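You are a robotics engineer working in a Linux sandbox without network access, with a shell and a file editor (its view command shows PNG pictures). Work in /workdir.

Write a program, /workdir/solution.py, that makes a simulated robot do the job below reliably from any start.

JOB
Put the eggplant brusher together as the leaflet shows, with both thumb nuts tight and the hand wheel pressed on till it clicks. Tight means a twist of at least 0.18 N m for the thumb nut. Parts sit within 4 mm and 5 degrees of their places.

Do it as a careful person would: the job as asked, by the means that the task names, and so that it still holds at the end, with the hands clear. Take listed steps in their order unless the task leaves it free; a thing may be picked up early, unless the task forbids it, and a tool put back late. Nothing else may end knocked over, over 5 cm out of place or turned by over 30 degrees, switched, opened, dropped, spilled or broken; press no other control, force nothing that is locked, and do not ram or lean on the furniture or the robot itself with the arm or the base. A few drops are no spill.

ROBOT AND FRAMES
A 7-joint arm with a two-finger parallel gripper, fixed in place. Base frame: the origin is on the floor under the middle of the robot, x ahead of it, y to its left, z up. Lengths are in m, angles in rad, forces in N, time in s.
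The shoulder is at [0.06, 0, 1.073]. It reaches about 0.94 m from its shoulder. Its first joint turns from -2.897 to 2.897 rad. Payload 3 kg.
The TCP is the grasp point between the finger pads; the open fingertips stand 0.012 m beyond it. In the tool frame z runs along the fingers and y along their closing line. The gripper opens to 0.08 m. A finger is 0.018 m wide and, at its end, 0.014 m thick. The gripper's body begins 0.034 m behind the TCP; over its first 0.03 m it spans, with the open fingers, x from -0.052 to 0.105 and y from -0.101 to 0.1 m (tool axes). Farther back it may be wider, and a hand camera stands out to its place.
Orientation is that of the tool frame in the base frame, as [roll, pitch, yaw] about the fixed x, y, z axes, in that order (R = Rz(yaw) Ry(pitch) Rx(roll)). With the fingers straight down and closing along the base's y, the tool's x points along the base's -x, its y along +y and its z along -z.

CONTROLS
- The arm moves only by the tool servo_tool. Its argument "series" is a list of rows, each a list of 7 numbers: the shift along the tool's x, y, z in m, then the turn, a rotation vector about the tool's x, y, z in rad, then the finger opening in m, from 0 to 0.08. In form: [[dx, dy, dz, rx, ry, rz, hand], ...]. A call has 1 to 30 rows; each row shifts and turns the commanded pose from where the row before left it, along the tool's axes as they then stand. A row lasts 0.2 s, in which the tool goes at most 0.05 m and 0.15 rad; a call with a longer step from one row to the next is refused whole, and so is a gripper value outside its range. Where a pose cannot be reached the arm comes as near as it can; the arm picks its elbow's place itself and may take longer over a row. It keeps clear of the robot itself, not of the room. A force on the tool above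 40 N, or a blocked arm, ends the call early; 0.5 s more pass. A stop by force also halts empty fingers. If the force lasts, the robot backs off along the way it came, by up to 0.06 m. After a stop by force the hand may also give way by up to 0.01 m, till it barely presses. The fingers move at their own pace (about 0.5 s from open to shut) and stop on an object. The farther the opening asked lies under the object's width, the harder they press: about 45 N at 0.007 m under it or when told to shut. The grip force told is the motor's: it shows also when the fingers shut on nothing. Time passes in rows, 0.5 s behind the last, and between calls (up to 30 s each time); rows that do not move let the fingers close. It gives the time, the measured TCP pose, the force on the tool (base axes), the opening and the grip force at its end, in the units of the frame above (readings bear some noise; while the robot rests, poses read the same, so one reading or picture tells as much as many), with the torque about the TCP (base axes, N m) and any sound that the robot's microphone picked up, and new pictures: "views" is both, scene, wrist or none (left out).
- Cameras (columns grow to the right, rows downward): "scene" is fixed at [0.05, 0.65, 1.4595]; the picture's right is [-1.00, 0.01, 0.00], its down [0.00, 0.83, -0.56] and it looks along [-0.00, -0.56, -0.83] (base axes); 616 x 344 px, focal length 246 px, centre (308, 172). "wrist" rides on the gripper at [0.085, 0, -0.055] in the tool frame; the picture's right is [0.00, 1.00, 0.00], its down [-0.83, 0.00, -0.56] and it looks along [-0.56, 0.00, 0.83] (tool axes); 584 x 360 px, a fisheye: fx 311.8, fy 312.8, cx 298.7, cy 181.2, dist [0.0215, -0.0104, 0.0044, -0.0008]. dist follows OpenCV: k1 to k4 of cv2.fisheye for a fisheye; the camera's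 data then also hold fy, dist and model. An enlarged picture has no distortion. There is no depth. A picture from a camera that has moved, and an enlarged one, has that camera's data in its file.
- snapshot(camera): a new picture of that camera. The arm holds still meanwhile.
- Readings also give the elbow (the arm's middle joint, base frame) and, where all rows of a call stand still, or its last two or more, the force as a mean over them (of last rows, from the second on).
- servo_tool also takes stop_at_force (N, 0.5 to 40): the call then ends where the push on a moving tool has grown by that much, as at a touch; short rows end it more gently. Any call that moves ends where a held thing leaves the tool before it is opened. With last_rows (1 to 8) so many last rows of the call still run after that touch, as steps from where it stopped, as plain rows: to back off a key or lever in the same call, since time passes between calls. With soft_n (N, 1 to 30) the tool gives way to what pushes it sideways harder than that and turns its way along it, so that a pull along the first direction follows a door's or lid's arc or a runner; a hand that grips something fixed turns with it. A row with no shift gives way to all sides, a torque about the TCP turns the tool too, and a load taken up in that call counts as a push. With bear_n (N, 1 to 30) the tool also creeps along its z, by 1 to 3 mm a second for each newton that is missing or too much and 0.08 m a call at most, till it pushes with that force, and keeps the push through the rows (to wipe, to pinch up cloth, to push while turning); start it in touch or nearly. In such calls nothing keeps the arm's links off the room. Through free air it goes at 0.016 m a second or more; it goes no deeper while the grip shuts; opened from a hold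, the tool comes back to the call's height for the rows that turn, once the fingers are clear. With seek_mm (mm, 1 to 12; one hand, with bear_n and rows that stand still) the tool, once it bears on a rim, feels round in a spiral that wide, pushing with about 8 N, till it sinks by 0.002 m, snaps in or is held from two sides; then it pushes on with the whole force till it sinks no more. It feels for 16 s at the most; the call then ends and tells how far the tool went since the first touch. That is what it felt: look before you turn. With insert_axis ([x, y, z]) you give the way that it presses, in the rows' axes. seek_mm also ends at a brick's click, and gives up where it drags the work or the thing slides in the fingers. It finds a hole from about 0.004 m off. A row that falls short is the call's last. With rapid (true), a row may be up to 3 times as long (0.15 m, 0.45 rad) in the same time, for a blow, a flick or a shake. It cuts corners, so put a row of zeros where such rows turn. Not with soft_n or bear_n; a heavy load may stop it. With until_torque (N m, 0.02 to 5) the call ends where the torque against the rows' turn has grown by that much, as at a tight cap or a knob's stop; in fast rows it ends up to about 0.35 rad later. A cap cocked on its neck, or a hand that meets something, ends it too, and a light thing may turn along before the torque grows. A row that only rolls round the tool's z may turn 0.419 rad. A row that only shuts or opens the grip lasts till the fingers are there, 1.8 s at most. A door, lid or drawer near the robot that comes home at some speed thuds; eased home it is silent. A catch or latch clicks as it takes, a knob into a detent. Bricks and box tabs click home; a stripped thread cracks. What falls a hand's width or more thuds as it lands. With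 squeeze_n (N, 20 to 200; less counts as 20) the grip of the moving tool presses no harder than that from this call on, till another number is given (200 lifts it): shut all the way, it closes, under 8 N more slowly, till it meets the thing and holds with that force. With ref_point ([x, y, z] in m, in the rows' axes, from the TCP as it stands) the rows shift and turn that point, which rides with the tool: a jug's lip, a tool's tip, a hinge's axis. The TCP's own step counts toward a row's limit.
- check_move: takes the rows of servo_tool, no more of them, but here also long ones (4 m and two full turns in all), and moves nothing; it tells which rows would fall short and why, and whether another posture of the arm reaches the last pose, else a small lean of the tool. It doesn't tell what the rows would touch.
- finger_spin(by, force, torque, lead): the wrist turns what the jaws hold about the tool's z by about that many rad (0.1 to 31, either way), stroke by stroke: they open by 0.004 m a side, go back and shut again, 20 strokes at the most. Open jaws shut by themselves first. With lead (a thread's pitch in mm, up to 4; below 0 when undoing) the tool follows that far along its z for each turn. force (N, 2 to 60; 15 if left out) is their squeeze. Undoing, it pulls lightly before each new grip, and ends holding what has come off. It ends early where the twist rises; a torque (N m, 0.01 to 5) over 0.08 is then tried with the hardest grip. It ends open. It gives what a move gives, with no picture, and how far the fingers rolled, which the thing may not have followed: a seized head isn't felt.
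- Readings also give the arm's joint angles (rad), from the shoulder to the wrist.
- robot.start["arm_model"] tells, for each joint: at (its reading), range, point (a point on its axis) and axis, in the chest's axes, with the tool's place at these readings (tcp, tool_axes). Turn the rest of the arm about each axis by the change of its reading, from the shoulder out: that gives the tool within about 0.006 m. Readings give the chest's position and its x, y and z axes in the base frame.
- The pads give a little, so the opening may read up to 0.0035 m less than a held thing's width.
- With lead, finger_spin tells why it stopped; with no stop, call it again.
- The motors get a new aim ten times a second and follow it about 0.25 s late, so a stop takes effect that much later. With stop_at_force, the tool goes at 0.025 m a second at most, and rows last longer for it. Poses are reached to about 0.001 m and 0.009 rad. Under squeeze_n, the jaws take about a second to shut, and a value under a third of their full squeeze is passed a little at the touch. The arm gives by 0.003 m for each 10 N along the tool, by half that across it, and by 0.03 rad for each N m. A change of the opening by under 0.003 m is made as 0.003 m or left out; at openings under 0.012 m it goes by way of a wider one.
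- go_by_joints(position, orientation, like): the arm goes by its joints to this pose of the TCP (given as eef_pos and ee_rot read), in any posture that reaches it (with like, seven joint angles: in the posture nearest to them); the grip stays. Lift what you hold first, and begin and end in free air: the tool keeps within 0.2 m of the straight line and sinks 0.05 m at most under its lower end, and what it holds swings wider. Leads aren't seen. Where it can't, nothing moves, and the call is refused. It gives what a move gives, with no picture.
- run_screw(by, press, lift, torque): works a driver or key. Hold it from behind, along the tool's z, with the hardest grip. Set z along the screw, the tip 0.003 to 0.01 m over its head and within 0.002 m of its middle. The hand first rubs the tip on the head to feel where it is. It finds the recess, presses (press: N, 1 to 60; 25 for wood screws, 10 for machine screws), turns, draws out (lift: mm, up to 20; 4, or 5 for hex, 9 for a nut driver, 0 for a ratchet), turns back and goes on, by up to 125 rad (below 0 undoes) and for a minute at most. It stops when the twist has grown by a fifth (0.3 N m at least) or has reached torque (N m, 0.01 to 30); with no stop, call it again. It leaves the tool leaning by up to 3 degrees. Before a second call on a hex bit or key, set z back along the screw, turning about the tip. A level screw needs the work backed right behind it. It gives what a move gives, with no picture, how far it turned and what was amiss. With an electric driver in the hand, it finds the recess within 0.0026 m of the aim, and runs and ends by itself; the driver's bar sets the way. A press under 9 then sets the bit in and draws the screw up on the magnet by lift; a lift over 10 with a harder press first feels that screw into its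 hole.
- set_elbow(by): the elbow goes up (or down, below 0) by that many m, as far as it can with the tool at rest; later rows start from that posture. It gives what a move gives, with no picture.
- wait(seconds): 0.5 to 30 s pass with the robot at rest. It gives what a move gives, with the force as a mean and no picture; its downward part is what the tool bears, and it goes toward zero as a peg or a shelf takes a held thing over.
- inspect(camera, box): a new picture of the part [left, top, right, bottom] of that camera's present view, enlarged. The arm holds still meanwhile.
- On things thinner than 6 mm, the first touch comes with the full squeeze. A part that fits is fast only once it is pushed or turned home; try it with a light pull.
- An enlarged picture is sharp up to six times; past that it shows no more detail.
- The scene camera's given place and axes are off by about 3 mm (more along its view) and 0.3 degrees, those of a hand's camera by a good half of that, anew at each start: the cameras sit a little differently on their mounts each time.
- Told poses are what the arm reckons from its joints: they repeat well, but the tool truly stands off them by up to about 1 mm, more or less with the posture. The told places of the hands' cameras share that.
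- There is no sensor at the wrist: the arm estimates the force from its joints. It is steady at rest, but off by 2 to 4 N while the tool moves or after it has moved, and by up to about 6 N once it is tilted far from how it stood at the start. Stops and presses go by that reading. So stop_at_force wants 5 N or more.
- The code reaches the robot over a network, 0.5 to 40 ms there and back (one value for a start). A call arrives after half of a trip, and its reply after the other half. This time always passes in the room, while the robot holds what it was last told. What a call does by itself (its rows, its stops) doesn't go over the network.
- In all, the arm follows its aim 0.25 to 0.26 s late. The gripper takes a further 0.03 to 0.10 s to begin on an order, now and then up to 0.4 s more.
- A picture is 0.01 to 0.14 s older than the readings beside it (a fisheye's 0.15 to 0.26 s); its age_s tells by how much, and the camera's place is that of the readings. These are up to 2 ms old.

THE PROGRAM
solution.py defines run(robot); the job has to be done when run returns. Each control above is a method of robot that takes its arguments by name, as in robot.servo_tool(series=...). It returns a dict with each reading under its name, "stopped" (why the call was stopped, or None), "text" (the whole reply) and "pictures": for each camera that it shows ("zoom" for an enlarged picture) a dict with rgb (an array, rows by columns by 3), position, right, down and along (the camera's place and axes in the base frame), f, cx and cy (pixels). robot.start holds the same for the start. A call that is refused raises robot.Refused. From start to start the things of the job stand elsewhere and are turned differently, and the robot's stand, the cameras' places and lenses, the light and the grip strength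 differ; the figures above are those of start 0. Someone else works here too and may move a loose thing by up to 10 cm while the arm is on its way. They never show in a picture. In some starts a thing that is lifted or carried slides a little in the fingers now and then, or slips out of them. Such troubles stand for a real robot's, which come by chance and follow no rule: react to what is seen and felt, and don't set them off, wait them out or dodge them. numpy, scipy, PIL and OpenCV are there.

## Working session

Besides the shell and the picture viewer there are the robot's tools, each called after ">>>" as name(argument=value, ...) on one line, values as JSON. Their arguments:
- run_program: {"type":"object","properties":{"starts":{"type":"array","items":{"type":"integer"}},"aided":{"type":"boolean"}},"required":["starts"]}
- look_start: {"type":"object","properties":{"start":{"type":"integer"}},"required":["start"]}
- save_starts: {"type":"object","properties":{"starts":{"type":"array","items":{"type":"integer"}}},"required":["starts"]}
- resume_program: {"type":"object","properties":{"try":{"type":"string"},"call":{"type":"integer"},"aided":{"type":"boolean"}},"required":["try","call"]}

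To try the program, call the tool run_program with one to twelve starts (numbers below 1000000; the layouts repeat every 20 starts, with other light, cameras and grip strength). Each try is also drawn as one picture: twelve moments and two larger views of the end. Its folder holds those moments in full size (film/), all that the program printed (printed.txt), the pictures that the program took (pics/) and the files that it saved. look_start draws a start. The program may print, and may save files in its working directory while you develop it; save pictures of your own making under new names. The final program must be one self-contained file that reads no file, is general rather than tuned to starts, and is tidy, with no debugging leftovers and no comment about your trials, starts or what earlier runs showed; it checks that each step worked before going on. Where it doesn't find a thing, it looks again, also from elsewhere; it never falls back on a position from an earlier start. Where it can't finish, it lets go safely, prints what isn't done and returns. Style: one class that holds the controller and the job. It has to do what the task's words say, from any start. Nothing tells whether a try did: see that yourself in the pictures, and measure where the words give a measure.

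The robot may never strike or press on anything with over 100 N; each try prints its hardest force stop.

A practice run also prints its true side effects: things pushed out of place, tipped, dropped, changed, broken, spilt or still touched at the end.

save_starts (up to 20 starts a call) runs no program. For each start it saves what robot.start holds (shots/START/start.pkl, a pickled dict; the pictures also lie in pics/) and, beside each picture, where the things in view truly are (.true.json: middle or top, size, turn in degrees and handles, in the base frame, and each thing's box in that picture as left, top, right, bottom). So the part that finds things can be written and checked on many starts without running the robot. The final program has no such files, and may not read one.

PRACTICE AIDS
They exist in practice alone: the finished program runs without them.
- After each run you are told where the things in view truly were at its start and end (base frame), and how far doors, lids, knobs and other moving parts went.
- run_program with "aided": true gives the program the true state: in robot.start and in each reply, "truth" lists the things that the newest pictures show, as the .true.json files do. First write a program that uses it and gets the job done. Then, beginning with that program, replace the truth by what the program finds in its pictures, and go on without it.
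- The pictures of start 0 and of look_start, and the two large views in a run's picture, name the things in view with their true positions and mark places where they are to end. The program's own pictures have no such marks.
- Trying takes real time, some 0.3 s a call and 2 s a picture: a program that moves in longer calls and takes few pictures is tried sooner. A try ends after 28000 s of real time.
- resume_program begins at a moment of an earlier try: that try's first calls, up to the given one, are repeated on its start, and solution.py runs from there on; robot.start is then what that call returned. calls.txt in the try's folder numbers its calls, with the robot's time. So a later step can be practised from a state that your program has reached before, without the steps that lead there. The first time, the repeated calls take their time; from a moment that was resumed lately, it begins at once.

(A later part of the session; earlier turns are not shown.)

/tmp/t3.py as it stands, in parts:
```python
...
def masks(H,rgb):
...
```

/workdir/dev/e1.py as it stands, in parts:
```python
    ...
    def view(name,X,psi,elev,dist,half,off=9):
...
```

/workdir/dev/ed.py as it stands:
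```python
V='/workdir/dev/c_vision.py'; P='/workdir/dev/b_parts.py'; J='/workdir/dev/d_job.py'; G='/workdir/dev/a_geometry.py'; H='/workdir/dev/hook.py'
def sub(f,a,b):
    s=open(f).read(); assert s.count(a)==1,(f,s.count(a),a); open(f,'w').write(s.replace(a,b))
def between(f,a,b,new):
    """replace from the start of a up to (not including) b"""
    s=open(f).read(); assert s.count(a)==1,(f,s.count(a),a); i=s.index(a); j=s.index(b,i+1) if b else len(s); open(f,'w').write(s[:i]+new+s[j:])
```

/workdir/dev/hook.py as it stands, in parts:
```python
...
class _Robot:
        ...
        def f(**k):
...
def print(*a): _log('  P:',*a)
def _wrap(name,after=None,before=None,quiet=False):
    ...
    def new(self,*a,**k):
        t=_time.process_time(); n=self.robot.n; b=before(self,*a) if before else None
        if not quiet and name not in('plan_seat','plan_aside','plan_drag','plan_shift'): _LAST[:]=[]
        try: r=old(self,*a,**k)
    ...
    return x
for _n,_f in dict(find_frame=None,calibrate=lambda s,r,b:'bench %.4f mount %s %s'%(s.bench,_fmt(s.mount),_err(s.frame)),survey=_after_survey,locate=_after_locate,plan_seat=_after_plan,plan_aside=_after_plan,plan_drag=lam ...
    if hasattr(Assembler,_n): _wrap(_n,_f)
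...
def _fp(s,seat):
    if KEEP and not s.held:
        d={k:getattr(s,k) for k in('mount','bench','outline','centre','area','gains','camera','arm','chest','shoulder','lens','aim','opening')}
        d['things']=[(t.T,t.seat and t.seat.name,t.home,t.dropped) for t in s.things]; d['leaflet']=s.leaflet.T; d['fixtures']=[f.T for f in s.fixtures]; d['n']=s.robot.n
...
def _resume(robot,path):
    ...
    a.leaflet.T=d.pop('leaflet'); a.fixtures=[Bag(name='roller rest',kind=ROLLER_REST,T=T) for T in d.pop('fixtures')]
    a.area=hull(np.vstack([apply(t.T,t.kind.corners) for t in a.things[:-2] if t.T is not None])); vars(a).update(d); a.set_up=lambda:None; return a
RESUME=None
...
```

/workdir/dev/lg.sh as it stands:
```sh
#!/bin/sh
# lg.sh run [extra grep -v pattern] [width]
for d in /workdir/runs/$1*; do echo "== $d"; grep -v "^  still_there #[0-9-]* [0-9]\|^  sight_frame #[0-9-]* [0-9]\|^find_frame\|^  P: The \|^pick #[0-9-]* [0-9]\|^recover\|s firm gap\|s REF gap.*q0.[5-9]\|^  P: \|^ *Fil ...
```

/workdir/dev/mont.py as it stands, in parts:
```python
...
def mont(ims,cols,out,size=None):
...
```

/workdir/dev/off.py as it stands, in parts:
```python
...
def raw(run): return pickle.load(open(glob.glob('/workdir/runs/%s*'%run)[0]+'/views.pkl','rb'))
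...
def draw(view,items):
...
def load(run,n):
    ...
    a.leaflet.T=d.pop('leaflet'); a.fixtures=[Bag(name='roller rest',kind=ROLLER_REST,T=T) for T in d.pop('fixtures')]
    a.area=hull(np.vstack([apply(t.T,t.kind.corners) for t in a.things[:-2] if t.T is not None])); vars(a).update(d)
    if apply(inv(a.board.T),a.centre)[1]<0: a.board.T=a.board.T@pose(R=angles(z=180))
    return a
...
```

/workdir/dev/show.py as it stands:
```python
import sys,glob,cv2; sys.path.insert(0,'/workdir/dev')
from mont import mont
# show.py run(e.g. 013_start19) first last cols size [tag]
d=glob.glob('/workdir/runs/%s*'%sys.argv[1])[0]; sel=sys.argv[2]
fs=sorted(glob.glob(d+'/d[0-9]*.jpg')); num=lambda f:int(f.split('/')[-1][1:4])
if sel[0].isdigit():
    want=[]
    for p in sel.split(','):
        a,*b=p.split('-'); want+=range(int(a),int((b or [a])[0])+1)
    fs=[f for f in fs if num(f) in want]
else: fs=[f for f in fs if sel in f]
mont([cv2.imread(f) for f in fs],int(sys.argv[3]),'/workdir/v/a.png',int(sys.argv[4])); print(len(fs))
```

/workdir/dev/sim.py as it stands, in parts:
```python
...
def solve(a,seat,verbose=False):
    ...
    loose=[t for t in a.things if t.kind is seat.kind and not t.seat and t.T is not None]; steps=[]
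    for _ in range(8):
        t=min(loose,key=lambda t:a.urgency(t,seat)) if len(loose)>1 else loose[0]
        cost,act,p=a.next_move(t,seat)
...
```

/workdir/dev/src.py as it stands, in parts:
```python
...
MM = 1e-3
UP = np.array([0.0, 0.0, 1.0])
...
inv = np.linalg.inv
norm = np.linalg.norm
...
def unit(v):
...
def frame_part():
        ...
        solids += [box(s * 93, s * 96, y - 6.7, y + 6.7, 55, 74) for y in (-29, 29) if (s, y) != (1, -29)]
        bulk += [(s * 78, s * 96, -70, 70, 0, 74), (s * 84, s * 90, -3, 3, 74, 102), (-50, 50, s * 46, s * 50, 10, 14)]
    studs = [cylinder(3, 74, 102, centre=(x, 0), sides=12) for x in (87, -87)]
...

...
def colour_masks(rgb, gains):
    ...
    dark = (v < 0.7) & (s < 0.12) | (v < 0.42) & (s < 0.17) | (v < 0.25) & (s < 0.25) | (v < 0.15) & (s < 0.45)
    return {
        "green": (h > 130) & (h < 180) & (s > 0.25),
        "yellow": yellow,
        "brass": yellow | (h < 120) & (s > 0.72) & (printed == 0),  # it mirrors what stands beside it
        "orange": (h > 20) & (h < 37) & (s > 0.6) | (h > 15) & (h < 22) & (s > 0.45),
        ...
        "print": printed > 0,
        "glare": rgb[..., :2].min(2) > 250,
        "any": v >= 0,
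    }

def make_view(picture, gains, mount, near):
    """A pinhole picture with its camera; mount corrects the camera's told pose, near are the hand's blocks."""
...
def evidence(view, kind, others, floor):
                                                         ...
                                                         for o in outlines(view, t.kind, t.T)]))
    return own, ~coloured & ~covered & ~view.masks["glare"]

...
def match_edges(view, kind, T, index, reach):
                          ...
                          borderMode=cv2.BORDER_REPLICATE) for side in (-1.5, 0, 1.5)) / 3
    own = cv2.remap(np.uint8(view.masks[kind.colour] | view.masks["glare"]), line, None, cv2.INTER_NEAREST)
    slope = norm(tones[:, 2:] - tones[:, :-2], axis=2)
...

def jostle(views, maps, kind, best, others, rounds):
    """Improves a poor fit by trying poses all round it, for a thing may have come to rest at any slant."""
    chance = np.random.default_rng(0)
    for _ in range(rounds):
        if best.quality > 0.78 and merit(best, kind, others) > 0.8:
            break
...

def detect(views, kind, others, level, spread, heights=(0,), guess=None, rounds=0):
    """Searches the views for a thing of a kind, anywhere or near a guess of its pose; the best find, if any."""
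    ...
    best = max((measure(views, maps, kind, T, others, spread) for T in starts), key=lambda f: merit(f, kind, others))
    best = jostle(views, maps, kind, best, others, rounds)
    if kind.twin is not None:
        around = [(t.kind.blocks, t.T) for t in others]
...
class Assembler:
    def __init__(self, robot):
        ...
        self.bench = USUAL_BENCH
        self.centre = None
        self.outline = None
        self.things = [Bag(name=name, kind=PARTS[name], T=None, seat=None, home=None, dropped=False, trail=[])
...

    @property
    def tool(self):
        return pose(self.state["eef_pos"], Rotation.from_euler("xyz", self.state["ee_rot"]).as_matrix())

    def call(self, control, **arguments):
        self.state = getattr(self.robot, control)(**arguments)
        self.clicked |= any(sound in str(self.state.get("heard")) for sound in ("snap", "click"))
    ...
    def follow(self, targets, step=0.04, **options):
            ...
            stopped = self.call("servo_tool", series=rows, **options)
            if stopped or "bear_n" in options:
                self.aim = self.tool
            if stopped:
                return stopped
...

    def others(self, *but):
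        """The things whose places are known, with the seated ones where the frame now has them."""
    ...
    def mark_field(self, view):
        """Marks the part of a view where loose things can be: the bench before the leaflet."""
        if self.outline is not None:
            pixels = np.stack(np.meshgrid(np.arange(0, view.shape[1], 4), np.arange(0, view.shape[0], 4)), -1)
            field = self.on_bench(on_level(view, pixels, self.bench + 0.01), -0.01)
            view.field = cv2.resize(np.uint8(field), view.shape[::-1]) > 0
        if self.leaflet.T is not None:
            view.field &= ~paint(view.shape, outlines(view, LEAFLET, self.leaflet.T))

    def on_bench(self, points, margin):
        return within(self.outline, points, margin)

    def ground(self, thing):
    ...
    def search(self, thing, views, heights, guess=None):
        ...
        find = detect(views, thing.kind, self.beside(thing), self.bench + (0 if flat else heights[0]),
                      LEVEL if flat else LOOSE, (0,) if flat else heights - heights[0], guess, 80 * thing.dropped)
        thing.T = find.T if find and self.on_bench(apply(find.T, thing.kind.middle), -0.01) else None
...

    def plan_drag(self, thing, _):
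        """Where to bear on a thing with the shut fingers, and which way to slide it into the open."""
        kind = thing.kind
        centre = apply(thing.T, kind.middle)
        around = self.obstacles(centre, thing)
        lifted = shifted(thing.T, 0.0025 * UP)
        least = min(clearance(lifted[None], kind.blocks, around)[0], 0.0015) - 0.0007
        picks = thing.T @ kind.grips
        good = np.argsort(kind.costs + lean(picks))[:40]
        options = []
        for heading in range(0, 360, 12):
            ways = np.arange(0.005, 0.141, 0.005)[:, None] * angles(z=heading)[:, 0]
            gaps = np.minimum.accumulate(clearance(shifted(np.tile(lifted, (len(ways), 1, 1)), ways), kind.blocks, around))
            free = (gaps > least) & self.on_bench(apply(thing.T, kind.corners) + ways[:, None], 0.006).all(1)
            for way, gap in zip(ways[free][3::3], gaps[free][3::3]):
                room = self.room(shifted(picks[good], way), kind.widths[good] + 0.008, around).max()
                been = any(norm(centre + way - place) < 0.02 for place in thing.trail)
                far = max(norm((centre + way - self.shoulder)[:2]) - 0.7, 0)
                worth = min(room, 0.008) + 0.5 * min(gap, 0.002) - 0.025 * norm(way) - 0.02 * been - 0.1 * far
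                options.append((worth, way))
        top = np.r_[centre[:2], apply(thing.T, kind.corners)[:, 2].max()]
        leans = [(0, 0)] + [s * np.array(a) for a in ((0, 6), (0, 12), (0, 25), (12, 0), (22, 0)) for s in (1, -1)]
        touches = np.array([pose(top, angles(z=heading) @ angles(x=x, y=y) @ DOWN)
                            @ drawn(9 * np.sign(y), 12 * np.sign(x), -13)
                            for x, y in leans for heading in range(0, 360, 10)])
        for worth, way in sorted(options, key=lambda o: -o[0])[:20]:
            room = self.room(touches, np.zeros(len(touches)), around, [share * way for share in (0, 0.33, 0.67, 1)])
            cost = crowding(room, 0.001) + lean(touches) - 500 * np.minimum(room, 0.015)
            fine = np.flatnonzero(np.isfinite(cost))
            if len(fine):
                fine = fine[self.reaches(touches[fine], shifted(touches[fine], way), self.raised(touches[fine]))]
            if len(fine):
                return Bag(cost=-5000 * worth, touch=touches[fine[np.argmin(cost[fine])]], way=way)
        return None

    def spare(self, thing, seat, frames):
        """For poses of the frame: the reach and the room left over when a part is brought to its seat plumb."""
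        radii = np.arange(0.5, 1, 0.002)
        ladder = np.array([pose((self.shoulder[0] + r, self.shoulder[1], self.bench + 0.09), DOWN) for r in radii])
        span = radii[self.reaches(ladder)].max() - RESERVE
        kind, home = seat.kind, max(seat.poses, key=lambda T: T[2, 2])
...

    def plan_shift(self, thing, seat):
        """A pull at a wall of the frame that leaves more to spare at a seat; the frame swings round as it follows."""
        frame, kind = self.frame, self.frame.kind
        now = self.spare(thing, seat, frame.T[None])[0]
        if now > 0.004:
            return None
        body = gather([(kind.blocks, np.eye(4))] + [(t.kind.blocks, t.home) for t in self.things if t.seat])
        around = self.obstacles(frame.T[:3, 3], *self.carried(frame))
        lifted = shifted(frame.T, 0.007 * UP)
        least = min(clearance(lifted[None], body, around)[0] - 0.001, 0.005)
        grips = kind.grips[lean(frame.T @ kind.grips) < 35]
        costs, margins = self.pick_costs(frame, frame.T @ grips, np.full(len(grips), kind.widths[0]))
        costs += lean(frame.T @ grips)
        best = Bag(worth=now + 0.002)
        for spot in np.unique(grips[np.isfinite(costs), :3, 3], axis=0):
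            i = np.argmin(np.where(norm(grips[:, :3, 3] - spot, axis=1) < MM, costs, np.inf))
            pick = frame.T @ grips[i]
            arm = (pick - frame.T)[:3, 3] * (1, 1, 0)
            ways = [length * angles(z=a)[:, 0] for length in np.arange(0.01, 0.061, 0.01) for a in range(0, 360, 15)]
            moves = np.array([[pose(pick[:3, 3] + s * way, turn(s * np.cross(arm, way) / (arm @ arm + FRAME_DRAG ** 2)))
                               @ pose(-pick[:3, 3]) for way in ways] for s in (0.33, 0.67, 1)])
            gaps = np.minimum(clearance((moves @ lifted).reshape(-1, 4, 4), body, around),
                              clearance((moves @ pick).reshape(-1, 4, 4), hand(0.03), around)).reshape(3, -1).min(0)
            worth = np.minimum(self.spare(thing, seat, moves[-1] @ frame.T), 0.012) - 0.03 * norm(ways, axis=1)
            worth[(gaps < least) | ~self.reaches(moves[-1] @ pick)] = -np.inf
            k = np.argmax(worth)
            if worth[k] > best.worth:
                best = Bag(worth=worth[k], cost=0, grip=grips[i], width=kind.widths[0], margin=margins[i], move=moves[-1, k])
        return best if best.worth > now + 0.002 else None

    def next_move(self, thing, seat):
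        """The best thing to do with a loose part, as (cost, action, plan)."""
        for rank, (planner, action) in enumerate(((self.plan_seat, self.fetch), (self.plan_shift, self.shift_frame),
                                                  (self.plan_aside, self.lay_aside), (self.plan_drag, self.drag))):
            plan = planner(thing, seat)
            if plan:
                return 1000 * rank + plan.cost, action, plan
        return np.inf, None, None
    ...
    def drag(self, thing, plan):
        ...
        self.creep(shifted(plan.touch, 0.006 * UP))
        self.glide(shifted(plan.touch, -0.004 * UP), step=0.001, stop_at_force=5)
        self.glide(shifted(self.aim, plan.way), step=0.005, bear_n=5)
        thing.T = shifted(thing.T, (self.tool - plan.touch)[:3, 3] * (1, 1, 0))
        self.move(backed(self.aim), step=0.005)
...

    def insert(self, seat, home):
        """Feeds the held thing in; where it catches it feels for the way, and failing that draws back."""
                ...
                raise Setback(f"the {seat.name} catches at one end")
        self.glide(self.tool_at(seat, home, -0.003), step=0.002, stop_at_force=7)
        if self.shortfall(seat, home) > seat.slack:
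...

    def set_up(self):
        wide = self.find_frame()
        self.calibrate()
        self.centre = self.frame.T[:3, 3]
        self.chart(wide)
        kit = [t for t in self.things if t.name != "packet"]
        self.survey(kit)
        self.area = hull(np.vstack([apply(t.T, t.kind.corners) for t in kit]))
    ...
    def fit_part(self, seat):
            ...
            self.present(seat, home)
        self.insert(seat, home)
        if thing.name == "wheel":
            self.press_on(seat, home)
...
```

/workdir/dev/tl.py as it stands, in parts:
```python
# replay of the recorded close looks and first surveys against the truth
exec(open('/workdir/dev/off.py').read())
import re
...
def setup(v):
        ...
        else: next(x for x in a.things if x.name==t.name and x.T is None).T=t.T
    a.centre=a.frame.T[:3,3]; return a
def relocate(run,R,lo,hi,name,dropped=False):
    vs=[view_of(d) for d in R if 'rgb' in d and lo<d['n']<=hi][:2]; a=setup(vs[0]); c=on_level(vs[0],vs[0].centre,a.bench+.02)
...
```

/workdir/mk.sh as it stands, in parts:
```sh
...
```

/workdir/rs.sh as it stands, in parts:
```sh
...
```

```bash
cd /workdir && cat > /tmp/e.py <<'E'
exec(open('/workdir/dev/ed.py').read())
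sub(V,'''    return {
        "green"''','''    glare = rgb[..., :2].min(2) > 222
    labels = cv2.connectedComponents(np.uint8(glare))[1]
    gleam = glare & ~np.isin(labels, np.r_[labels[[0, -1]].ravel(), labels[:, [0, -1]].ravel()])
    return {
        "green"''')
sub(V,'''yellow | (h < 120) & (s > 0.72) & (printed == 0),  # it mirrors what stands beside it''','''yellow | ((h < 120) & (s > 0.72) | gleam) & (printed == 0),  # it mirrors what is around it''')
sub(V,'''        "glare": rgb[..., :2].min(2) > 250,
''','''        "vague": glare | (v < 0.22) | (h > 85) & (h < 130) & (s > 0.5),  # glare, deep shade and mirrored green
''')
sub(V,'''~covered & ~view.masks["glare"]''','''~covered & ~view.masks["vague"]''')
sub(V,'''view.masks[kind.colour] | view.masks["glare"]''','''view.masks[kind.colour] | view.masks["vague"]''')
between(J,'''        if self.outline is not None:
            pixels''','''    def on_bench''','''        pixels = np.stack(np.meshgrid(np.arange(0, view.shape[1], 4), np.arange(0, view.shape[0], 4)), -1)
        points = on_level(view, pixels, self.bench + 0.01)
        field = np.ones(pixels.shape[:2], bool) if self.outline is None else self.on_bench(points, -0.01)
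        if self.leaflet.T is not None:
            field &= (points - self.leaflet.T[:3, 3]) @ np.cross(UP, self.leaflet.T[:3, 0]) < 0.03
            field &= ~paint(view.shape, outlines(view, LEAFLET, self.leaflet.T))[::4, ::4]
        view.field = cv2.resize(np.uint8(field), view.shape[::-1]) > 0

''')
E
python3 /tmp/e.py; echo "031_start247 031_start248 031_start249 031_start250 031_start251 031_start252 025_start221 025_start222 025_start223" > /tmp/B
time (python3 dev/tl.py ls $(cat /tmp/A) > /tmp/o1 2>&1 & python3 dev/tl.py ls $(cat /tmp/B) > /tmp/o2 2>&1; wait); cat /tmp/o1 /tmp/o2 | cut -c1-400
```

```text
032_start261 11 survey#22 7s whe:6
032_start263 13 survey#22 9s 
032_start264 16 keeper#155:3.0 | nut#312*:None | guard#482*:None | guard#505*:None | guard#578*:None | survey#22 9s gua:?
032_start265 16 keeper#233*:0.7 | keeper#250*:None | keeper#267*:None | nut#324*:0.3 | nut#384*:0.5 | survey#22 11s 
032_start268 15 nut#309*:None | nut#326:28.7 | wheel#463*:None | survey#25 10s 
032_start272 16 nut#447*:2.3 | nut#481*:None | survey#25 10s gua:7 kee:12 | survey#75 10s  | survey#125 8s nut:6
029_start241 13 survey#22 10s boa:20 whe:9
029_start243 17 survey#22 10s 
029_start244 15 guard#482*:None | guard#505*:None | guard#522*:None | guard#539*:None | survey#22 10s gua:?
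029_start245 23 nut#373*:1.4 | nut#434*:1.0 | guard#665*:None | guard#688*:0.5 | guard#733*:0.7 | survey#22 8s 
031_start247 15 survey#25 8s 
031_start248 12 survey#22 9s gua:5
031_start249 10 survey#29 10s 
031_start250 13 survey#22 9s whe:8
031_start251 11 survey#22 8s 
031_start252 15 nut#231:None | survey#25 10s 
025_start221 7 survey#22 10s whe:5
025_start222 19 keeper#303:2.6 | keeper#348:5.5 | nut#435*:2.3 | survey#22 11s 
025_start223 39 survey#22 10s 
real	4m56.902s
user	8m10.707s
sys	0m2.656s
```

```bash
cd /workdir && awk '/--- splash guard try 0/,/--- splash guard try 3/' runs/032_start264/log.txt | sed 's/ [0-9.]*s / /; s/  */ /g' | cut -c1-170 | grep -v "^recover\|^ P:\|^pick\|finger_spin"; python3 dev/show.py 032_start264 103-114 4 330
```

```text
--- splash guard try 0 at #411
locate #411-418 guard tilt 0.0 z 7.7 err [-0.1 0.7 0.8] d98
plan_seat #418-418 guard none
plan_shift #418-418 worth 11.1 at [87. 61. 70.] move [-3.1 -16.8 0.0 | 0.0 -0.0 -8.1]
 still_there #421-423 [0.1 -0.5 -0.2 | 0.0 0.1 0.0]q0.86 f0.44 seen 0.37 d99
locate #430-438 frame tilt 0.1 z 0.2 err [0. 1.3 0.8] d101
shift_frame #418-438 [606.0 486.4 740.8 | 0.1 0.1 -62.2]
locate #438-445 guard tilt 0.0 z 7.7 err [-0.3 0.6 0.8] d103
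plan_seat #445-445 guard cost 0 lean 0/0 at [35. 0. 72.] margin 12.0/8.0
 still_there #448-450 [0.8 -0.6 -0.2 | -0.0 -0.0 0.1]q0.91 f0.21 seen 0.56 d104
 check_hold #453-455 REF gap 4.9 [-0.1 0.1 -0.4 | -0.1 -0.7 0.2] q0.74 d105
 sight_frame #459-459 [0.6 0.0 0.0 | 0.0 0.0 -0.0]q0.77 f0.78 seen 0.84 d106
 check_hold #459-461 firm gap 4.9 [0.1 -0.2 0.1 | 0.0 -0.1 -0.3] q0.82 d107
 check_hold #463-465 firm gap 4.9 [-0.2 0.0 -0.2 | 0.0 0.4 -0.0] q0.74 d108
 check_hold #467-469 firm gap 4.9 [0.1 -0.0 0.1 | -0.0 -0.2 -0.0] q0.82 d109
 #471 servo_tool STOP stopped in row 3: it sank and bears again, or is held from two sides; the commanded pose is now the measured one
 #471 servo_tool: the tool went since the first touch: [0.0002, -0.0004, -0.0263]
insert #466-472 short -1.6 force [0.5, -1.3, 1.3]
 sight_frame #482-482 [-0.5 0.1 -0.1 | 0.0 0.0 0.1]q0.82 f0.78 seen 1.83 d110
 remeasure #482-482 DENIED guard f-0.31 q0.11 seen 1.67
confirm #475-482 SETBACK the splash guard does not sit in its place
 splash guard [-0.5 1.9 0.8 | 0.5 0.6 -2.1] q0.11 f-0.31 seen 1.67 d112
--- splash guard try 1 at #482
locate #482-489 SETBACK the guard is not where it was
--- splash guard try 2 at #489
survey #489-505 fra:2 gua:1 boa:8 pac:2 pac:128 d119
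locate #505-512 SETBACK the guard is not where it was
--- splash guard try 3 at #512
12
```

View /workdir/v/a.png

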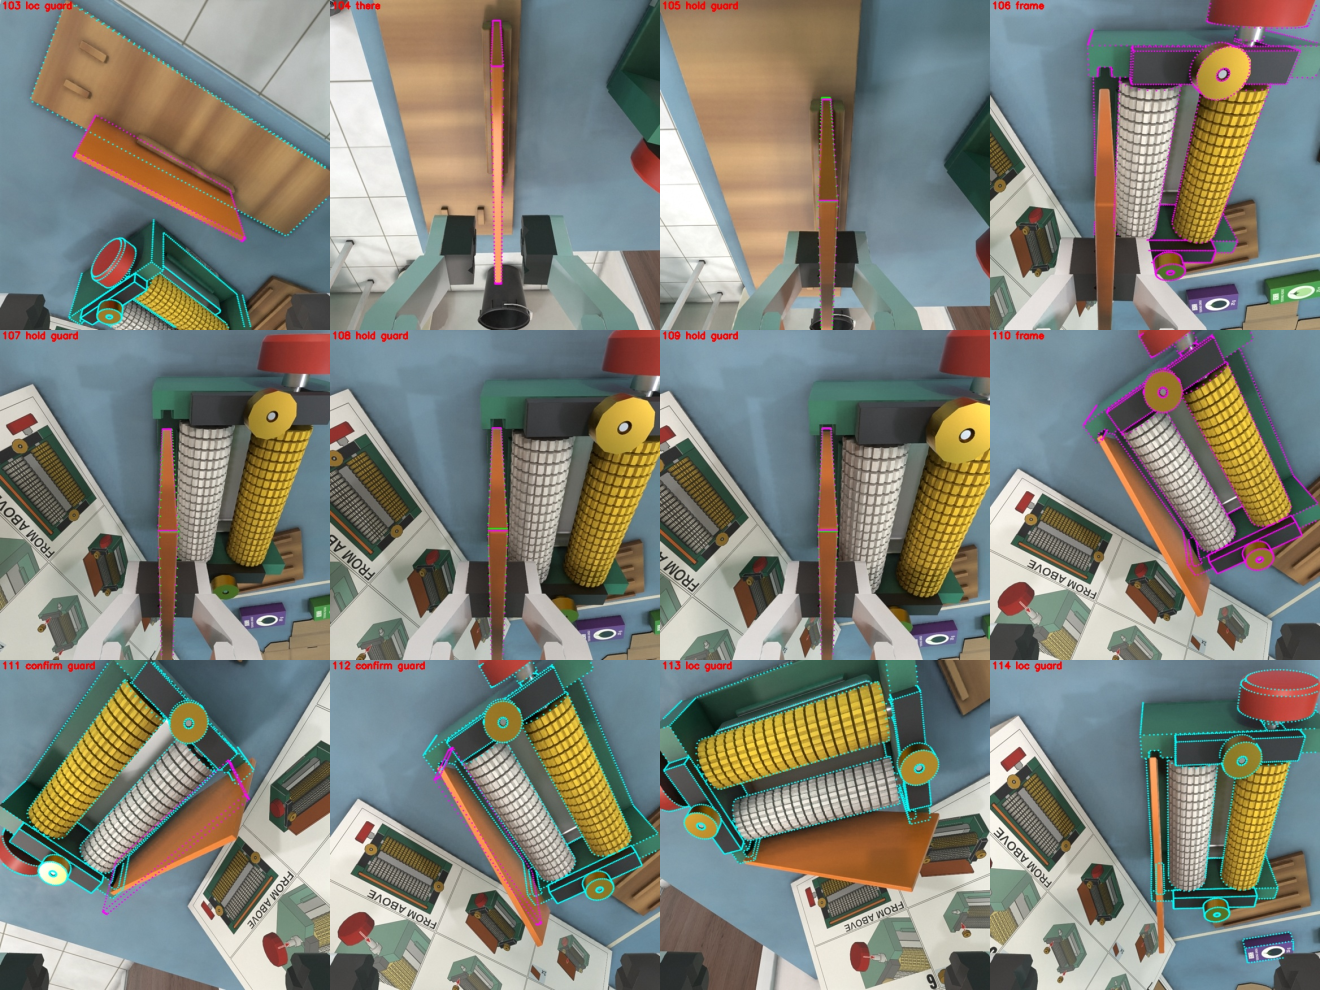

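```bash
cd /workdir && cat > /tmp/t2.py <<'E'
exec(open('/workdir/dev/tl.py').read().split("if __name__")[0])
def show(run,lo,name):
    R=raw(run); e,vs,t=relocate(run,R,lo,lo+7,name); a=setup(vs[0]); c=on_level(vs[0],vs[0].centre,a.bench+.02)
    t0=min((x for x in a.things if x.name==name and x.T is not None),key=lambda x:norm((x.T[:3,3]-c)[:2])); others=a.beside(t0); kind=t0.kind
    maps=[shrink(v,kind,others,a.bench) for v in vs]; f=measure(vs,maps,kind,t0.T if t.T is None else t.T,others,LOOSE)
    print(run,lo,e,np.round([f.score,f.filled,f.quality,f.seen],2),has_room(kind,f.T,others))
    out=[]
    for v in vs:
        own,lack=evidence(v,kind,others,a.bench+.01); out+=[draw(v,[(kind,f.T,(255,0,255))]),np.uint8(np.dstack([own*255,v.masks['vague']*155,lack*120]))]
    return out
if __name__=='__main__':
    ims=[]
    for x in sys.argv[1:]: r,lo,n=x.split(':'); ims+=show(r,int(lo),n)
    mont(ims,4,'/workdir/v/a.png',300)
E
cp /tmp/t2.py dev/tv.py; python3 dev/tv.py 031_start252:231:nut 032_start272:481:nut 032_start272:447:nut 032_start264:505:guard; awk '/--- left thumb nut try 0/,/--- hand wheel try 0/' runs/032_start272/log.txt | sed 's/ [0-9.]*s / /; s/  */ /g' | cut -c1-130 | grep -v "^recover\|^ P:\|^pick\|finger_spin" | head -42
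```

```text
031_start252 231 None [0.42 0.42 0.43 1.97] True
032_start272 481 None [-0.5 -1.   0.   2. ] True
032_start272 447 2.270152355259171 [0.54 0.54 0.54 1.95] True
032_start264 505 None [0.49 0.2  0.78 0.94] True
--- left thumb nut try 0 at #371
locate #371-378 nut tilt 0.0 z -0.0 err [-0.3 -0.7 0.5] d83
plan_seat #378-378 nut none
plan_aside #378-378 nut none
plan_drag #378-378 way [20. -4. 0.] lean 12 cost -22
 still_there #381-383 [-0.6 0.0 -0.0 | -0.0 -0.0 0.0]q0.85 f0.55 seen 0.42 d84
drag #378-388 
locate #388-395 nut tilt 0.0 z -0.0 err [-0.1 -0.7 0.5] d86
plan_seat #395-395 nut cost 0 lean 0/0 at [ 0. 0. 16.] margin 12.0/8.0
 still_there #398-400 [0.5 0.7 -0.0 | 0.0 0.0 -0.0]q0.74 f0.73 seen 1.00 d87
 check_hold #403-405 REF gap 26.0 [0.1 -0.4 0.2 | -0.2 -0.1 0.0] q0.86 d88
 #407 servo_tool STOP stopped in row 4: the held thing left the tool; the commanded pose is now the measured one
--- left thumb nut try 1 at #409
survey #409-437 SETBACK not found: nut
--- left thumb nut try 2 at #437
survey #437-447 fra:2 gua:3 boa:8 whe:2 nut:1 pac:131 pac:3 d100
locate #447-454 SETBACK the nut is not where it was
--- left thumb nut try 3 at #454
survey #454-464 fra:3 gua:3 boa:8 whe:3 nut:4 pac:3 pac:4 d105
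locate #464-471 nut tilt 90.0 z 13.2 err [ 0.6 -0.5 1.7] d107
plan_seat #471-471 nut none
plan_aside #471-471 nut none
plan_drag #471-471 way [ 53. -38. 0.] lean 12 cost -17
 still_there #474-476 [0.0 -0.3 1.0 | -0.0 -0.0 -0.0]q0.32 f0.18 seen 0.56 d108
drag #471-481 
locate #481-488 SETBACK the nut is not where it was
--- left thumb nut try 4 at #488
survey #488-516 SETBACK not found: nut
--- left thumb nut try 5 at #516
survey #516-526 fra:2 gua:2 boa:8 whe:2 nut:1 pac:3 pac:3 d122
locate #526-533 nut tilt 90.0 z 13.2 err [-0.5 -2. 1.7] d124
plan_seat #533-533 nut none
plan_aside #533-533 nut none
plan_drag #533-533 way [ 33. -37. 0.] lean 22 cost -22
 still_there #536-538 [0.1 -0.6 1.7 | -0.6 0.1 0.0]q0.50 f0.30 seen 0.94 d125
drag #533-543 
locate #543-550 nut tilt 5.3 z -0.3 err [-0. -1.2 0.2] d127
plan_seat #550-550 nut none
plan_seat #550-550 nut cost 0 lean 0/0 at [ 0. 0. 16.] margin 12.0/8.0
plan_aside #550-550 nut cost 17 lean 4/8 at [-1. -1. 19.] margin 12.0/8.0
 still_there #553-555 [0.4 0.7 -0.0 | 0.0 -0.0 -0.0]q0.56 f0.72 seen 1.00 d128
 check_hold #558-560 REF gap 24.6 [-0.9 0.2 0.8 | 0.7 2.5 0.1] q0.95 d129
```

View /workdir/v/a.png

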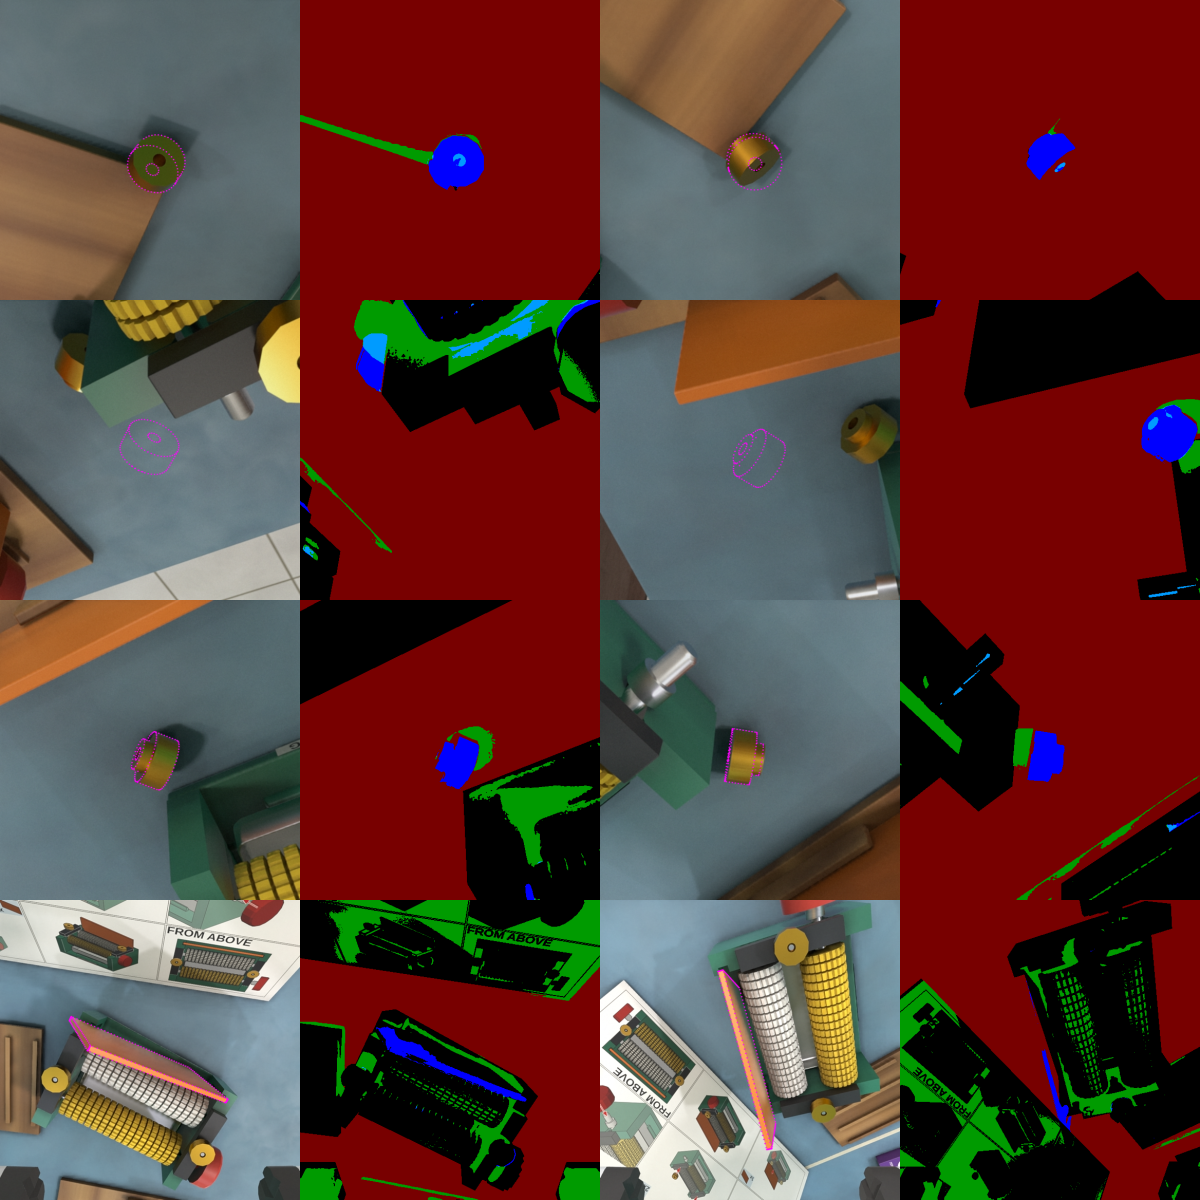

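```bash
cd /workdir && cat > /tmp/e.py <<'E'
exec(open('/workdir/dev/ed.py').read())
# vision
sub(V,'''    return {
        "green"''','''    vague = glare | (v < 0.22) | (h > 85) & (h < 130) & (s > 0.5)  # glare, deep shade and mirrored green
    return {
        "green"''')
sub(V,'''        "vague": glare | (v < 0.22) | (h > 85) & (h < 130) & (s > 0.5),  # glare, deep shade and mirrored green
''','''        "maybe": vague,
        "maybe orange": vague | (h > 8) & (h < 28) & (s > 0.25),  # what is behind the guard shows through
''')
sub(V,'''def make_view(''','''def doubtful(view, colour):
    """Where a view can't tell whether a thing of some colour is there."""
    return view.masks.get("maybe " + colour, view.masks["maybe"])


def make_view(''')
sub(V,'''~covered & ~view.masks["vague"]''','''~covered & ~doubtful(view, kind.colour)''')
sub(V,'''view.masks[kind.colour] | view.masks["vague"]''','''view.masks[kind.colour] | doubtful(view, kind.colour)''')
sub(V,'''def jostle(views, maps, kind, best, others, rounds):''','''def jostle(views, maps, kind, best, others):''')
sub(V,'''    for _ in range(rounds):
        if best.quality''','''    for _ in range(80):
        if best.quality''')
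sub(V,'''heights=(0,), guess=None, rounds=0):''','''heights=(0,), guess=None, thorough=False):''')
sub(V,'''    best = jostle(views, maps, kind, best, others, rounds)
''','''    if spread is LOOSE and (thorough or 0.3 < best.score < 0.68):
        best = jostle(views, maps, kind, best, others)
''')
sub(J,'guess, 80 * thing.dropped)','guess, thing.dropped)')
# the guard's slots in the frame's blocks
sub(P,'''        bulk += [(s * 78, s * 96, -70, 70, 0, 74), (s * 84''','''        bulk += [(s * 78, s * 96, -70, 55.5, 0, 74), (s * 84, s * 96, 55.5, 70, 0, 74), (s * 78, s * 84, 64.5, 70, 0, 74),
                 (s * 84''')
# drag
between(J,'''    def plan_drag(self, thing, _):''','''    def spare(''','''    def plan_drag(self, thing, _):
        """Where to bear on a thing with the shut fingers, and which way to slide it into the open."""
        kind = thing.kind
        rolls = kind.axis is not None and abs(thing.T[2, kind.axis]) < 0.5
        if thing.name not in ("keeper", "nut", "pan") and (rolls or kind.axis is None):
            return None
        centre = apply(thing.T, kind.middle)
        around = self.obstacles(centre, thing)
        lifted = shifted(thing.T, 0.0025 * UP)
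        least = min(clearance(lifted[None], kind.blocks, around)[0], 0.0015) - 0.0007
        picks = thing.T @ kind.grips
        good = np.argsort(kind.costs + lean(picks))[:40]
        options = []
        for heading in range(0, 360, 12):
            ways = np.arange(0.005, 0.141, 0.005)[:, None] * angles(z=heading)[:, 0]
            gaps = np.minimum.accumulate(clearance(shifted(np.tile(lifted, (len(ways), 1, 1)), ways), kind.blocks, around))
            free = (gaps > least) & self.on_bench(apply(thing.T, kind.corners) + ways[:, None], 0.01).all(1)
            for way, gap in zip(ways[free][3::3], gaps[free][3::3]):
                room = self.room(shifted(picks[good], way), kind.widths[good] + 0.008, around).max()
                been = any(norm(centre + way - place) < 0.02 for place in thing.trail)
                far = max(norm((centre + way - self.shoulder)[:2]) - 0.7, 0)
                rolled = norm(np.cross(way, thing.T[:3, kind.axis])) if rolls else 0
                options.append((min(room, 0.008) + 0.5 * min(gap, 0.002) - 0.025 * norm(way) - 0.02 * been
                                - 0.1 * far - 0.1 * rolled, way))
        top = np.r_[centre[:2], apply(thing.T, kind.corners)[:, 2].max()]
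        leans = [(0, 0)] + [s * np.array(a) for a in ((0, 6), (0, 12), (0, 25), (12, 0), (22, 0)) for s in (1, -1)]
        over = np.array([pose(top, angles(z=heading) @ angles(x=x, y=y) @ DOWN) @ drawn(8 * np.sign(y), 13 * np.sign(x), -13)
                         for x, y in leans for heading in range(0, 360, 10)])
        for worth, way in sorted(options, key=lambda o: -o[0])[:20]:
            touches = shifted(over, -0.004 * unit(way))  # borne on behind its middle, it won't trip forward
            room = self.room(touches, np.zeros(len(touches)), around, [share * way for share in (0, 0.33, 0.67, 1)])
            cost = crowding(room, 0.002) + lean(touches) - 500 * np.minimum(room, 0.015)
            fine = np.flatnonzero(np.isfinite(cost))
            if len(fine):
                fine = fine[self.reaches(touches[fine], shifted(touches[fine], way), self.raised(touches[fine]))]
            if len(fine):
                return Bag(cost=-5000 * worth, touch=touches[fine[np.argmin(cost[fine])]], way=way)
        return None

''')
sub(J,'''        self.glide(shifted(plan.touch, -0.004 * UP), step=0.001, stop_at_force=5)
        self.glide(shifted(self.aim, plan.way), step=0.005, bear_n=5)
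''','''        if not self.glide(shifted(plan.touch, -0.006 * UP), step=0.001, stop_at_force=5):
            self.glide(shifted(self.aim, -0.002 * UP))
            self.glide(shifted(self.aim, plan.way), step=0.005, stop_at_force=15)
''')
# frame shifts
between(J,'''    def plan_shift(self, thing, seat):''','''        body = gather([(kind.blocks''','''    def plan_shift(self, thing, seat):
        """A move of the frame that leaves more to spare at a seat."""
        return self.plan_pull(lambda frames: self.spare(thing, seat, frames))

    def plan_retreat(self, thing, seat):
        """A move of the frame that makes room for the hand at a part which lies close beside it."""
        def leeway(frames):
            poses = (inv(frames)[:, None] @ picks).reshape(-1, 4, 4)
            room = self.room(poses, np.tile(openings, len(frames)), self.frame_blocks()).reshape(len(frames), -1)
            return np.minimum(room.max(1), self.spare(thing, seat, frames) + 0.003)

        picks = thing.T @ thing.kind.grips
        good = np.argsort(thing.kind.costs + lean(picks), kind="stable")[:60]
        picks, openings = picks[good], thing.kind.widths[good] + 0.008
        room = self.room(picks, openings, self.obstacles(thing.T[:3, 3], thing, *self.carried(self.frame)))
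        fine = np.flatnonzero((room > 0.002) & self.reaches(picks, self.raised(picks)))[:12]
        picks, openings = picks[fine], openings[fine]
        plan = self.plan_pull(leeway) if len(fine) else None
        return plan if plan and plan.worth > 0.001 else None

    def frame_blocks(self):
        return gather([(self.frame.kind.blocks, np.eye(4))] + [(t.kind.blocks, t.home) for t in self.things if t.seat])

    def plan_pull(self, leeway):
        """The pull at a wall of the frame that gains most leeway; the frame swings round as it follows."""
        frame, kind = self.frame, self.frame.kind
        now = leeway(frame.T[None])[0]
        if now > 0.004:
            return None
''')
sub(J,'''        body = gather([(kind.blocks, np.eye(4))] + [(t.kind.blocks, t.home) for t in self.things if t.seat])
        around = self.obstacles(frame.T[:3, 3], *self.carried(frame))
''','''        body, around = self.frame_blocks(), self.obstacles(frame.T[:3, 3], *self.carried(frame))
''')
sub(J,'''            worth = np.minimum(self.spare(thing, seat, moves[-1] @ frame.T), 0.012) - 0.03 * norm(ways, axis=1)
            worth[(gaps < least) | ~self.reaches(moves[-1] @ pick)] = -np.inf
''','''            frames = moves[-1] @ frame.T
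            strayed = [norm((T - self.station)[:3, 3]) > 0.044 or attitude_gap(kind, T, self.station) > 25 for T in frames]
            worth = np.minimum(leeway(frames), 0.012) - 0.03 * norm(ways, axis=1)
            worth[(gaps < least) | strayed | ~self.reaches(moves[-1] @ pick)] = -np.inf
''')
sub(J,'''                                                  (self.plan_aside, self.lay_aside), (self.plan_drag, self.drag))):''','''                                                  (self.plan_aside, self.lay_aside), (self.plan_retreat, self.shift_frame),
                                                  (self.plan_drag, self.drag))):''')
sub(J,'''        self.centre = None
''','''        self.station = None
''')
sub(J,'''    @property
    def tool(self):''','''    @property
    def tool(self):''')
sub(J,'''    def others(self, *but):''','''    @property
    def centre(self):
        """Where the frame stood at first, in the midst of the kit."""
        return self.station[:3, 3]

    def others(self, *but):''')
between(J,'''    def set_up(self):''','''        kit = [t for''','''    def set_up(self):
        if self.station is None:
            wide = self.find_frame()
            self.calibrate()
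            self.station = self.frame.T
            self.chart(wide)
''')
# guard entry
between(J,'''    def insert(self, seat, home):''','''        self.glide(self.tool_at(seat, home, -0.003), step''','''    def slot_in(self, seat, home):
        """Slides the held guard down its two slots; caught at one end, it swings in the fingers and is tried again."""
        seen = inv(self.hold.T) @ self.hold.seen
        for x, y in ((0, 0), (1.6, 0), (-1.6, 0), (0, 1.5), (0, -1.5), (3.2, 0), (-3.2, 0)):
            line = home @ drawn(x - np.clip(seen[0, 3] / MM, -1, 1), y, 0)
            for out in (seat.depth + 0.003, seat.depth - 0.009, -0.003):
                before = self.hold.T
                self.glide(self.tool_at(seat, line, out), step=0.002, stop_at_force=6)
                if out < seat.depth:
                    self.check_hold()
                    if self.shortfall(seat, home) > out + 0.006 or attitude_gap(seat.kind, before, self.hold.T) > 2.5:
                        break
                    line = inv(self.frame.T) @ self.aim @ self.hold.T
                    line[2, 3] = home[2, 3]
            else:
                return
            self.draw_back(seat, home)
            if not self.held:
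                break
        raise Setback(f"the {seat.name} does not go into its slots")

    def insert(self, seat, home):
        """Feeds the held thing in; where it catches it feels for the way, and failing that draws back."""
''')
sub(J,'''        self.insert(seat, home)
''','''        if thing is self.guard:
            self.slot_in(seat, home)
        else:
            self.insert(seat, home)
''')
sub(J,'''if stopped or "bear_n" in options:''','''if stopped:''')
sub(H,"'outline','centre','area'","'outline','station','area'")
sub(H,"plan_shift=lambda","plan_pull=lambda")
sub(H,"'plan_drag','plan_shift')","'plan_drag','plan_pull')")
sub(H,"pick=None,","pick=None,slot_in=lambda s,r,b,*a:'short %.1f'%(s.shortfall(*a)*1000),draw_back=None,")
sub(H,"vars(a).update(d); a.set_up","d.setdefault('station',a.frame.T); d.pop('centre',0); vars(a).update(d); a.set_up")
sub('/workdir/dev/off.py',"vars(a).update(d)\n","d.setdefault('station',a.frame.T); d.pop('centre',0); vars(a).update(d)\n")
sub('/workdir/dev/tl.py',"    a.centre=a.frame.T[:3,3]; return a","    a.station=a.frame.T; return a")
sub('/workdir/dev/tl.py',"a.centre=a.frame.T[:3,3]\n","a.station=a.frame.T\n")
E
python3 /tmp/e.py; sed -i "s/v.masks\['vague'\]/doubtful(v,kind.colour)/" dev/tv.py; cat dev/l2.sh;  (python3 dev/sim.py 031_start247 031_start248 031_start249 031_start250 031_start251 031_start252 > /tmp/s1.txt &  python3 dev/sim.py 025_start221 025_start222 025_start223 025_start224 025_start225 025_start226 > /tmp/s2.txt; wait); cat /tmp/s1.txt /tmp/s2.txt
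```

```text
#!/bin/sh
/workdir/dev/lg.sh "$1" '^locate.*err\|^confirm #[0-9-]* [0-9]\|^plan_seat\|^plan_aside.*none\|^insert #[0-9-]* [0-9]\|finger_spin\(:\| STOP the twist\)\|^tighten #[0-9-]* [0-9]\|try 0 at\|^calibrate #[0-9-]* [0-9]\|^survey #[0-9-]* [0-9]\|heard: snap\|^press_on #[0-9-]* [0-9]\|^set_down #[0-9-]* [0-9]\|^drag #[0-9-]* [0-9]\|^pick\|^shift_frame #[0-9-]* [0-9]\|it sank and bears' ${2:-140}
031_start247 ['ok10', 'ok3', 'ok30', 'ok23', 'shift[ 2. 32.]/-16 ok36', 'ok11', 'ok11', 'ok23', 'ok1'] 14s
031_start248 ['ok25', 'ok2', 'ok33', 'ok8', 'ok100', 'ok12', 'drag50/-10 aside16 ok0', 'ok16', 'ok0'] 16s
031_start249 ['ok10', 'ok2', 'ok34', 'ok9', 'shift[ 20. -34.]/-11 ok13', 'ok9', 'ok32', 'ok16', 'ok1'] 18s
031_start250 ['ok10', 'ok2', 'ok18', 'ok15', 'drag110/-2 ok32', 'ok11', 'aside60 ok0', 'ok19', 'ok1'] 17s
031_start251 ['ok23', 'ok2', 'ok29', 'ok7', 'aside65 ok6', 'ok34', 'shift[-16.  11.]/0 aside72 ok0', 'ok24', 'ok0'] 25s
031_start252 ['ok45', 'ok2', 'ok15', 'ok7', 'aside38 ok6', 'ok4', 'aside39 ok0', 'ok18', 'ok49'] 14s
025_start221 ['aside36 ok40', 'ok2', 'ok15', 'ok7', 'ok26', 'ok11', 'ok45', 'ok31', 'shift[ -9. -31.]/13 ok1'] 11s
025_start222 ['ok11', 'ok2', 'ok27', 'ok7', 'drag110/-27 ok30', 'ok2', 'ok15', 'ok16', 'ok0'] 13s
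025_start223 ['ok10', 'ok2', 'ok15', 'ok7', 'shift[ 20. -20.]/-3 shift[ 8. -3.]/-1 ok70', 'ok10', 'drag95/-14 aside38 ok0', 'shift[-43.  23.]/-3 ok18', 'ok0'] 33s
025_start224 ['ok10', 'ok2', 'ok33', 'ok6', 'drag140/-5 ok19', 'ok13', 'ok57', 'ok16', 'shift[ -3. -17.]/-8 ok0'] 15s
025_start225 ['ok10', 'ok2', 'ok32', 'ok6', 'shift[-10.  37.]/-16 aside268 ok60', 'ok6', 'ok11', 'ok24', 'ok0'] 14s
025_start226 ['ok10', 'ok2', 'ok23', 'ok8', 'ok40', 'ok10', 'aside23 ok0', 'ok16', 'ok0'] 11s
```

```bash
cd /workdir && cat > /tmp/e.py <<'E'
exec(open('/workdir/dev/ed.py').read())
sub(J,'''    def plan_drag(self, thing, _):
        """Where to bear on a thing with the shut fingers, and which way to slide it into the open."""
        kind = thing.kind
        rolls = kind.axis is not None and abs(thing.T[2, kind.axis]) < 0.5
        if thing.name not in ("keeper", "nut", "pan") and (rolls or kind.axis is None):
            return None
''','''    def plan_drag(self, thing, plumb):
        """Where to bear on a thing with the shut fingers, and which way to slide it into the open.

        What would topple or roll far is left alone; plumb: so is a nut on its side, and the fingers don't lean.
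        """
        kind = thing.kind
        rolls = kind.axis is not None and abs(thing.T[2, kind.axis]) < 0.5
        if np.ptp(apply(thing.T, kind.corners)[:, 2]) > 0.035 or thing.name == "pan" or rolls and plumb:
            return None
''')
sub(J,'''for x, y in leans for heading in range(0, 360, 10)])''','''for x, y in leans[:1 if plumb else None] for heading in range(0, 360, 10)])''')
between(J,'''        for rank, (planner, action) in enumerate(''','''            if plan:
                return 1000''','''        remedies = [(self.plan_seat, seat, self.fetch), (self.plan_shift, seat, self.shift_frame),
                    (self.plan_aside, seat, self.lay_aside), (self.plan_drag, True, self.drag),
                    (self.plan_retreat, seat, self.shift_frame), (self.plan_drag, False, self.drag)]
        for rank, (planner, argument, action) in enumerate(remedies):
            plan = planner(thing, argument)
''')
sub(J,'''                    if self.shortfall(seat, home) > out + 0.006 or attitude_gap(seat.kind, before, self.hold.T) > 2.5:
                        break
                    line = inv(self.frame.T) @ self.aim @ self.hold.T
                    line[2, 3] = home[2, 3]
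''','''                    if (self.shortfall(seat, home) > max(out, 0) + seat.slack
                            or attitude_gap(seat.kind, before, self.hold.T) > 2.5):
                        break
''')
sub(J,"        for _ in range(8):\n            thing = min(loose","        for _ in range(10):\n            thing = min(loose")
E
python3 /tmp/e.py; sed -i 's/\^insert #\[0-9-\]\* \[0-9\]/^insert #[0-9-]* [0-9]\\|^slot_in #[0-9-]* [0-9]/' dev/l2.sh; (python3 dev/sim.py 031_start247 031_start248 031_start249 031_start251  > /tmp/s1.txt &  python3 dev/tl.py l 032_start264 032_start272 031_start252 029_start244 029_start245 > /tmp/s2.txt; wait); cat /tmp/s1.txt /tmp/s2.txt; ls runs/032_start268/state_* runs/032_start264/state_* | tr '\n' ' '
```

```text
031_start247 ['ok10', 'ok3', 'ok30', 'ok23', 'drag80/-17 ok20', 'ok11', 'ok11', 'ok23', 'ok1'] 20s
031_start248 ['ok25', 'ok2', 'ok33', 'ok8', 'ok100', 'ok12', 'drag50/-10 aside16 ok0', 'ok16', 'ok0'] 25s
031_start249 ['ok10', 'ok2', 'ok34', 'ok9', 'drag65/-35 ok7', 'ok9', 'ok32', 'ok16', 'ok1'] 17s
031_start251 ['ok23', 'ok2', 'ok29', 'ok7', 'aside65 ok6', 'ok34', 'shift[-16.  11.]/0 aside72 ok0', 'ok24', 'ok0'] 32s
032_start264 16 keeper#155:3.0 | nut#312*:None | guard#482*:16.8 | guard#505*:0.8 | guard#578*:1.3
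032_start272 16 nut#447*:2.2 | nut#481*:None
031_start252 15 
029_start244 15 guard#482*:4.3 | guard#505*:6.1 | guard#522*:14.7 | guard#539*:None
029_start245 23 nut#373*:1.4 | nut#434*:1.0 | guard#665*:1.1 | guard#688*:0.5 | guard#733*:0.7
runs/032_start264/state_116.pkl runs/032_start264/state_155.pkl runs/032_start264/state_196.pkl runs/032_start264/state_252.pkl runs/032_start264/state_294.pkl runs/032_start264/state_312.pkl runs/032_start264/state_319.pkl runs/032_start264/state_371.pkl runs/032_start264/state_38.pkl runs/032_start264/state_411.pkl runs/032_start264/state_482.pkl runs/032_start264/state_489.pkl runs/032_start264/state_512.pkl runs/032_start264/state_540.pkl runs/032_start264/state_568.pkl runs/032_start264/state_77.pkl runs/032_start268/state_115.pkl runs/032_start268/state_155.pkl runs/032_start268/state_194.pkl runs/032_start268/state_233.pkl runs/032_start268/state_275.pkl runs/032_start268/state_316.pkl runs/032_start268/state_35.pkl runs/032_start268/state_446.pkl runs/032_start268/state_470.pkl runs/032_start268/state_498.pkl runs/032_start268/state_526.pkl runs/032_start268/state_554.pkl runs/032_start268/state_582.pkl runs/032_start268/state_74.pkl 
```

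```bash
cd /workdir && ./rs.sh 032_start268 275
```

```text
(no output)
```

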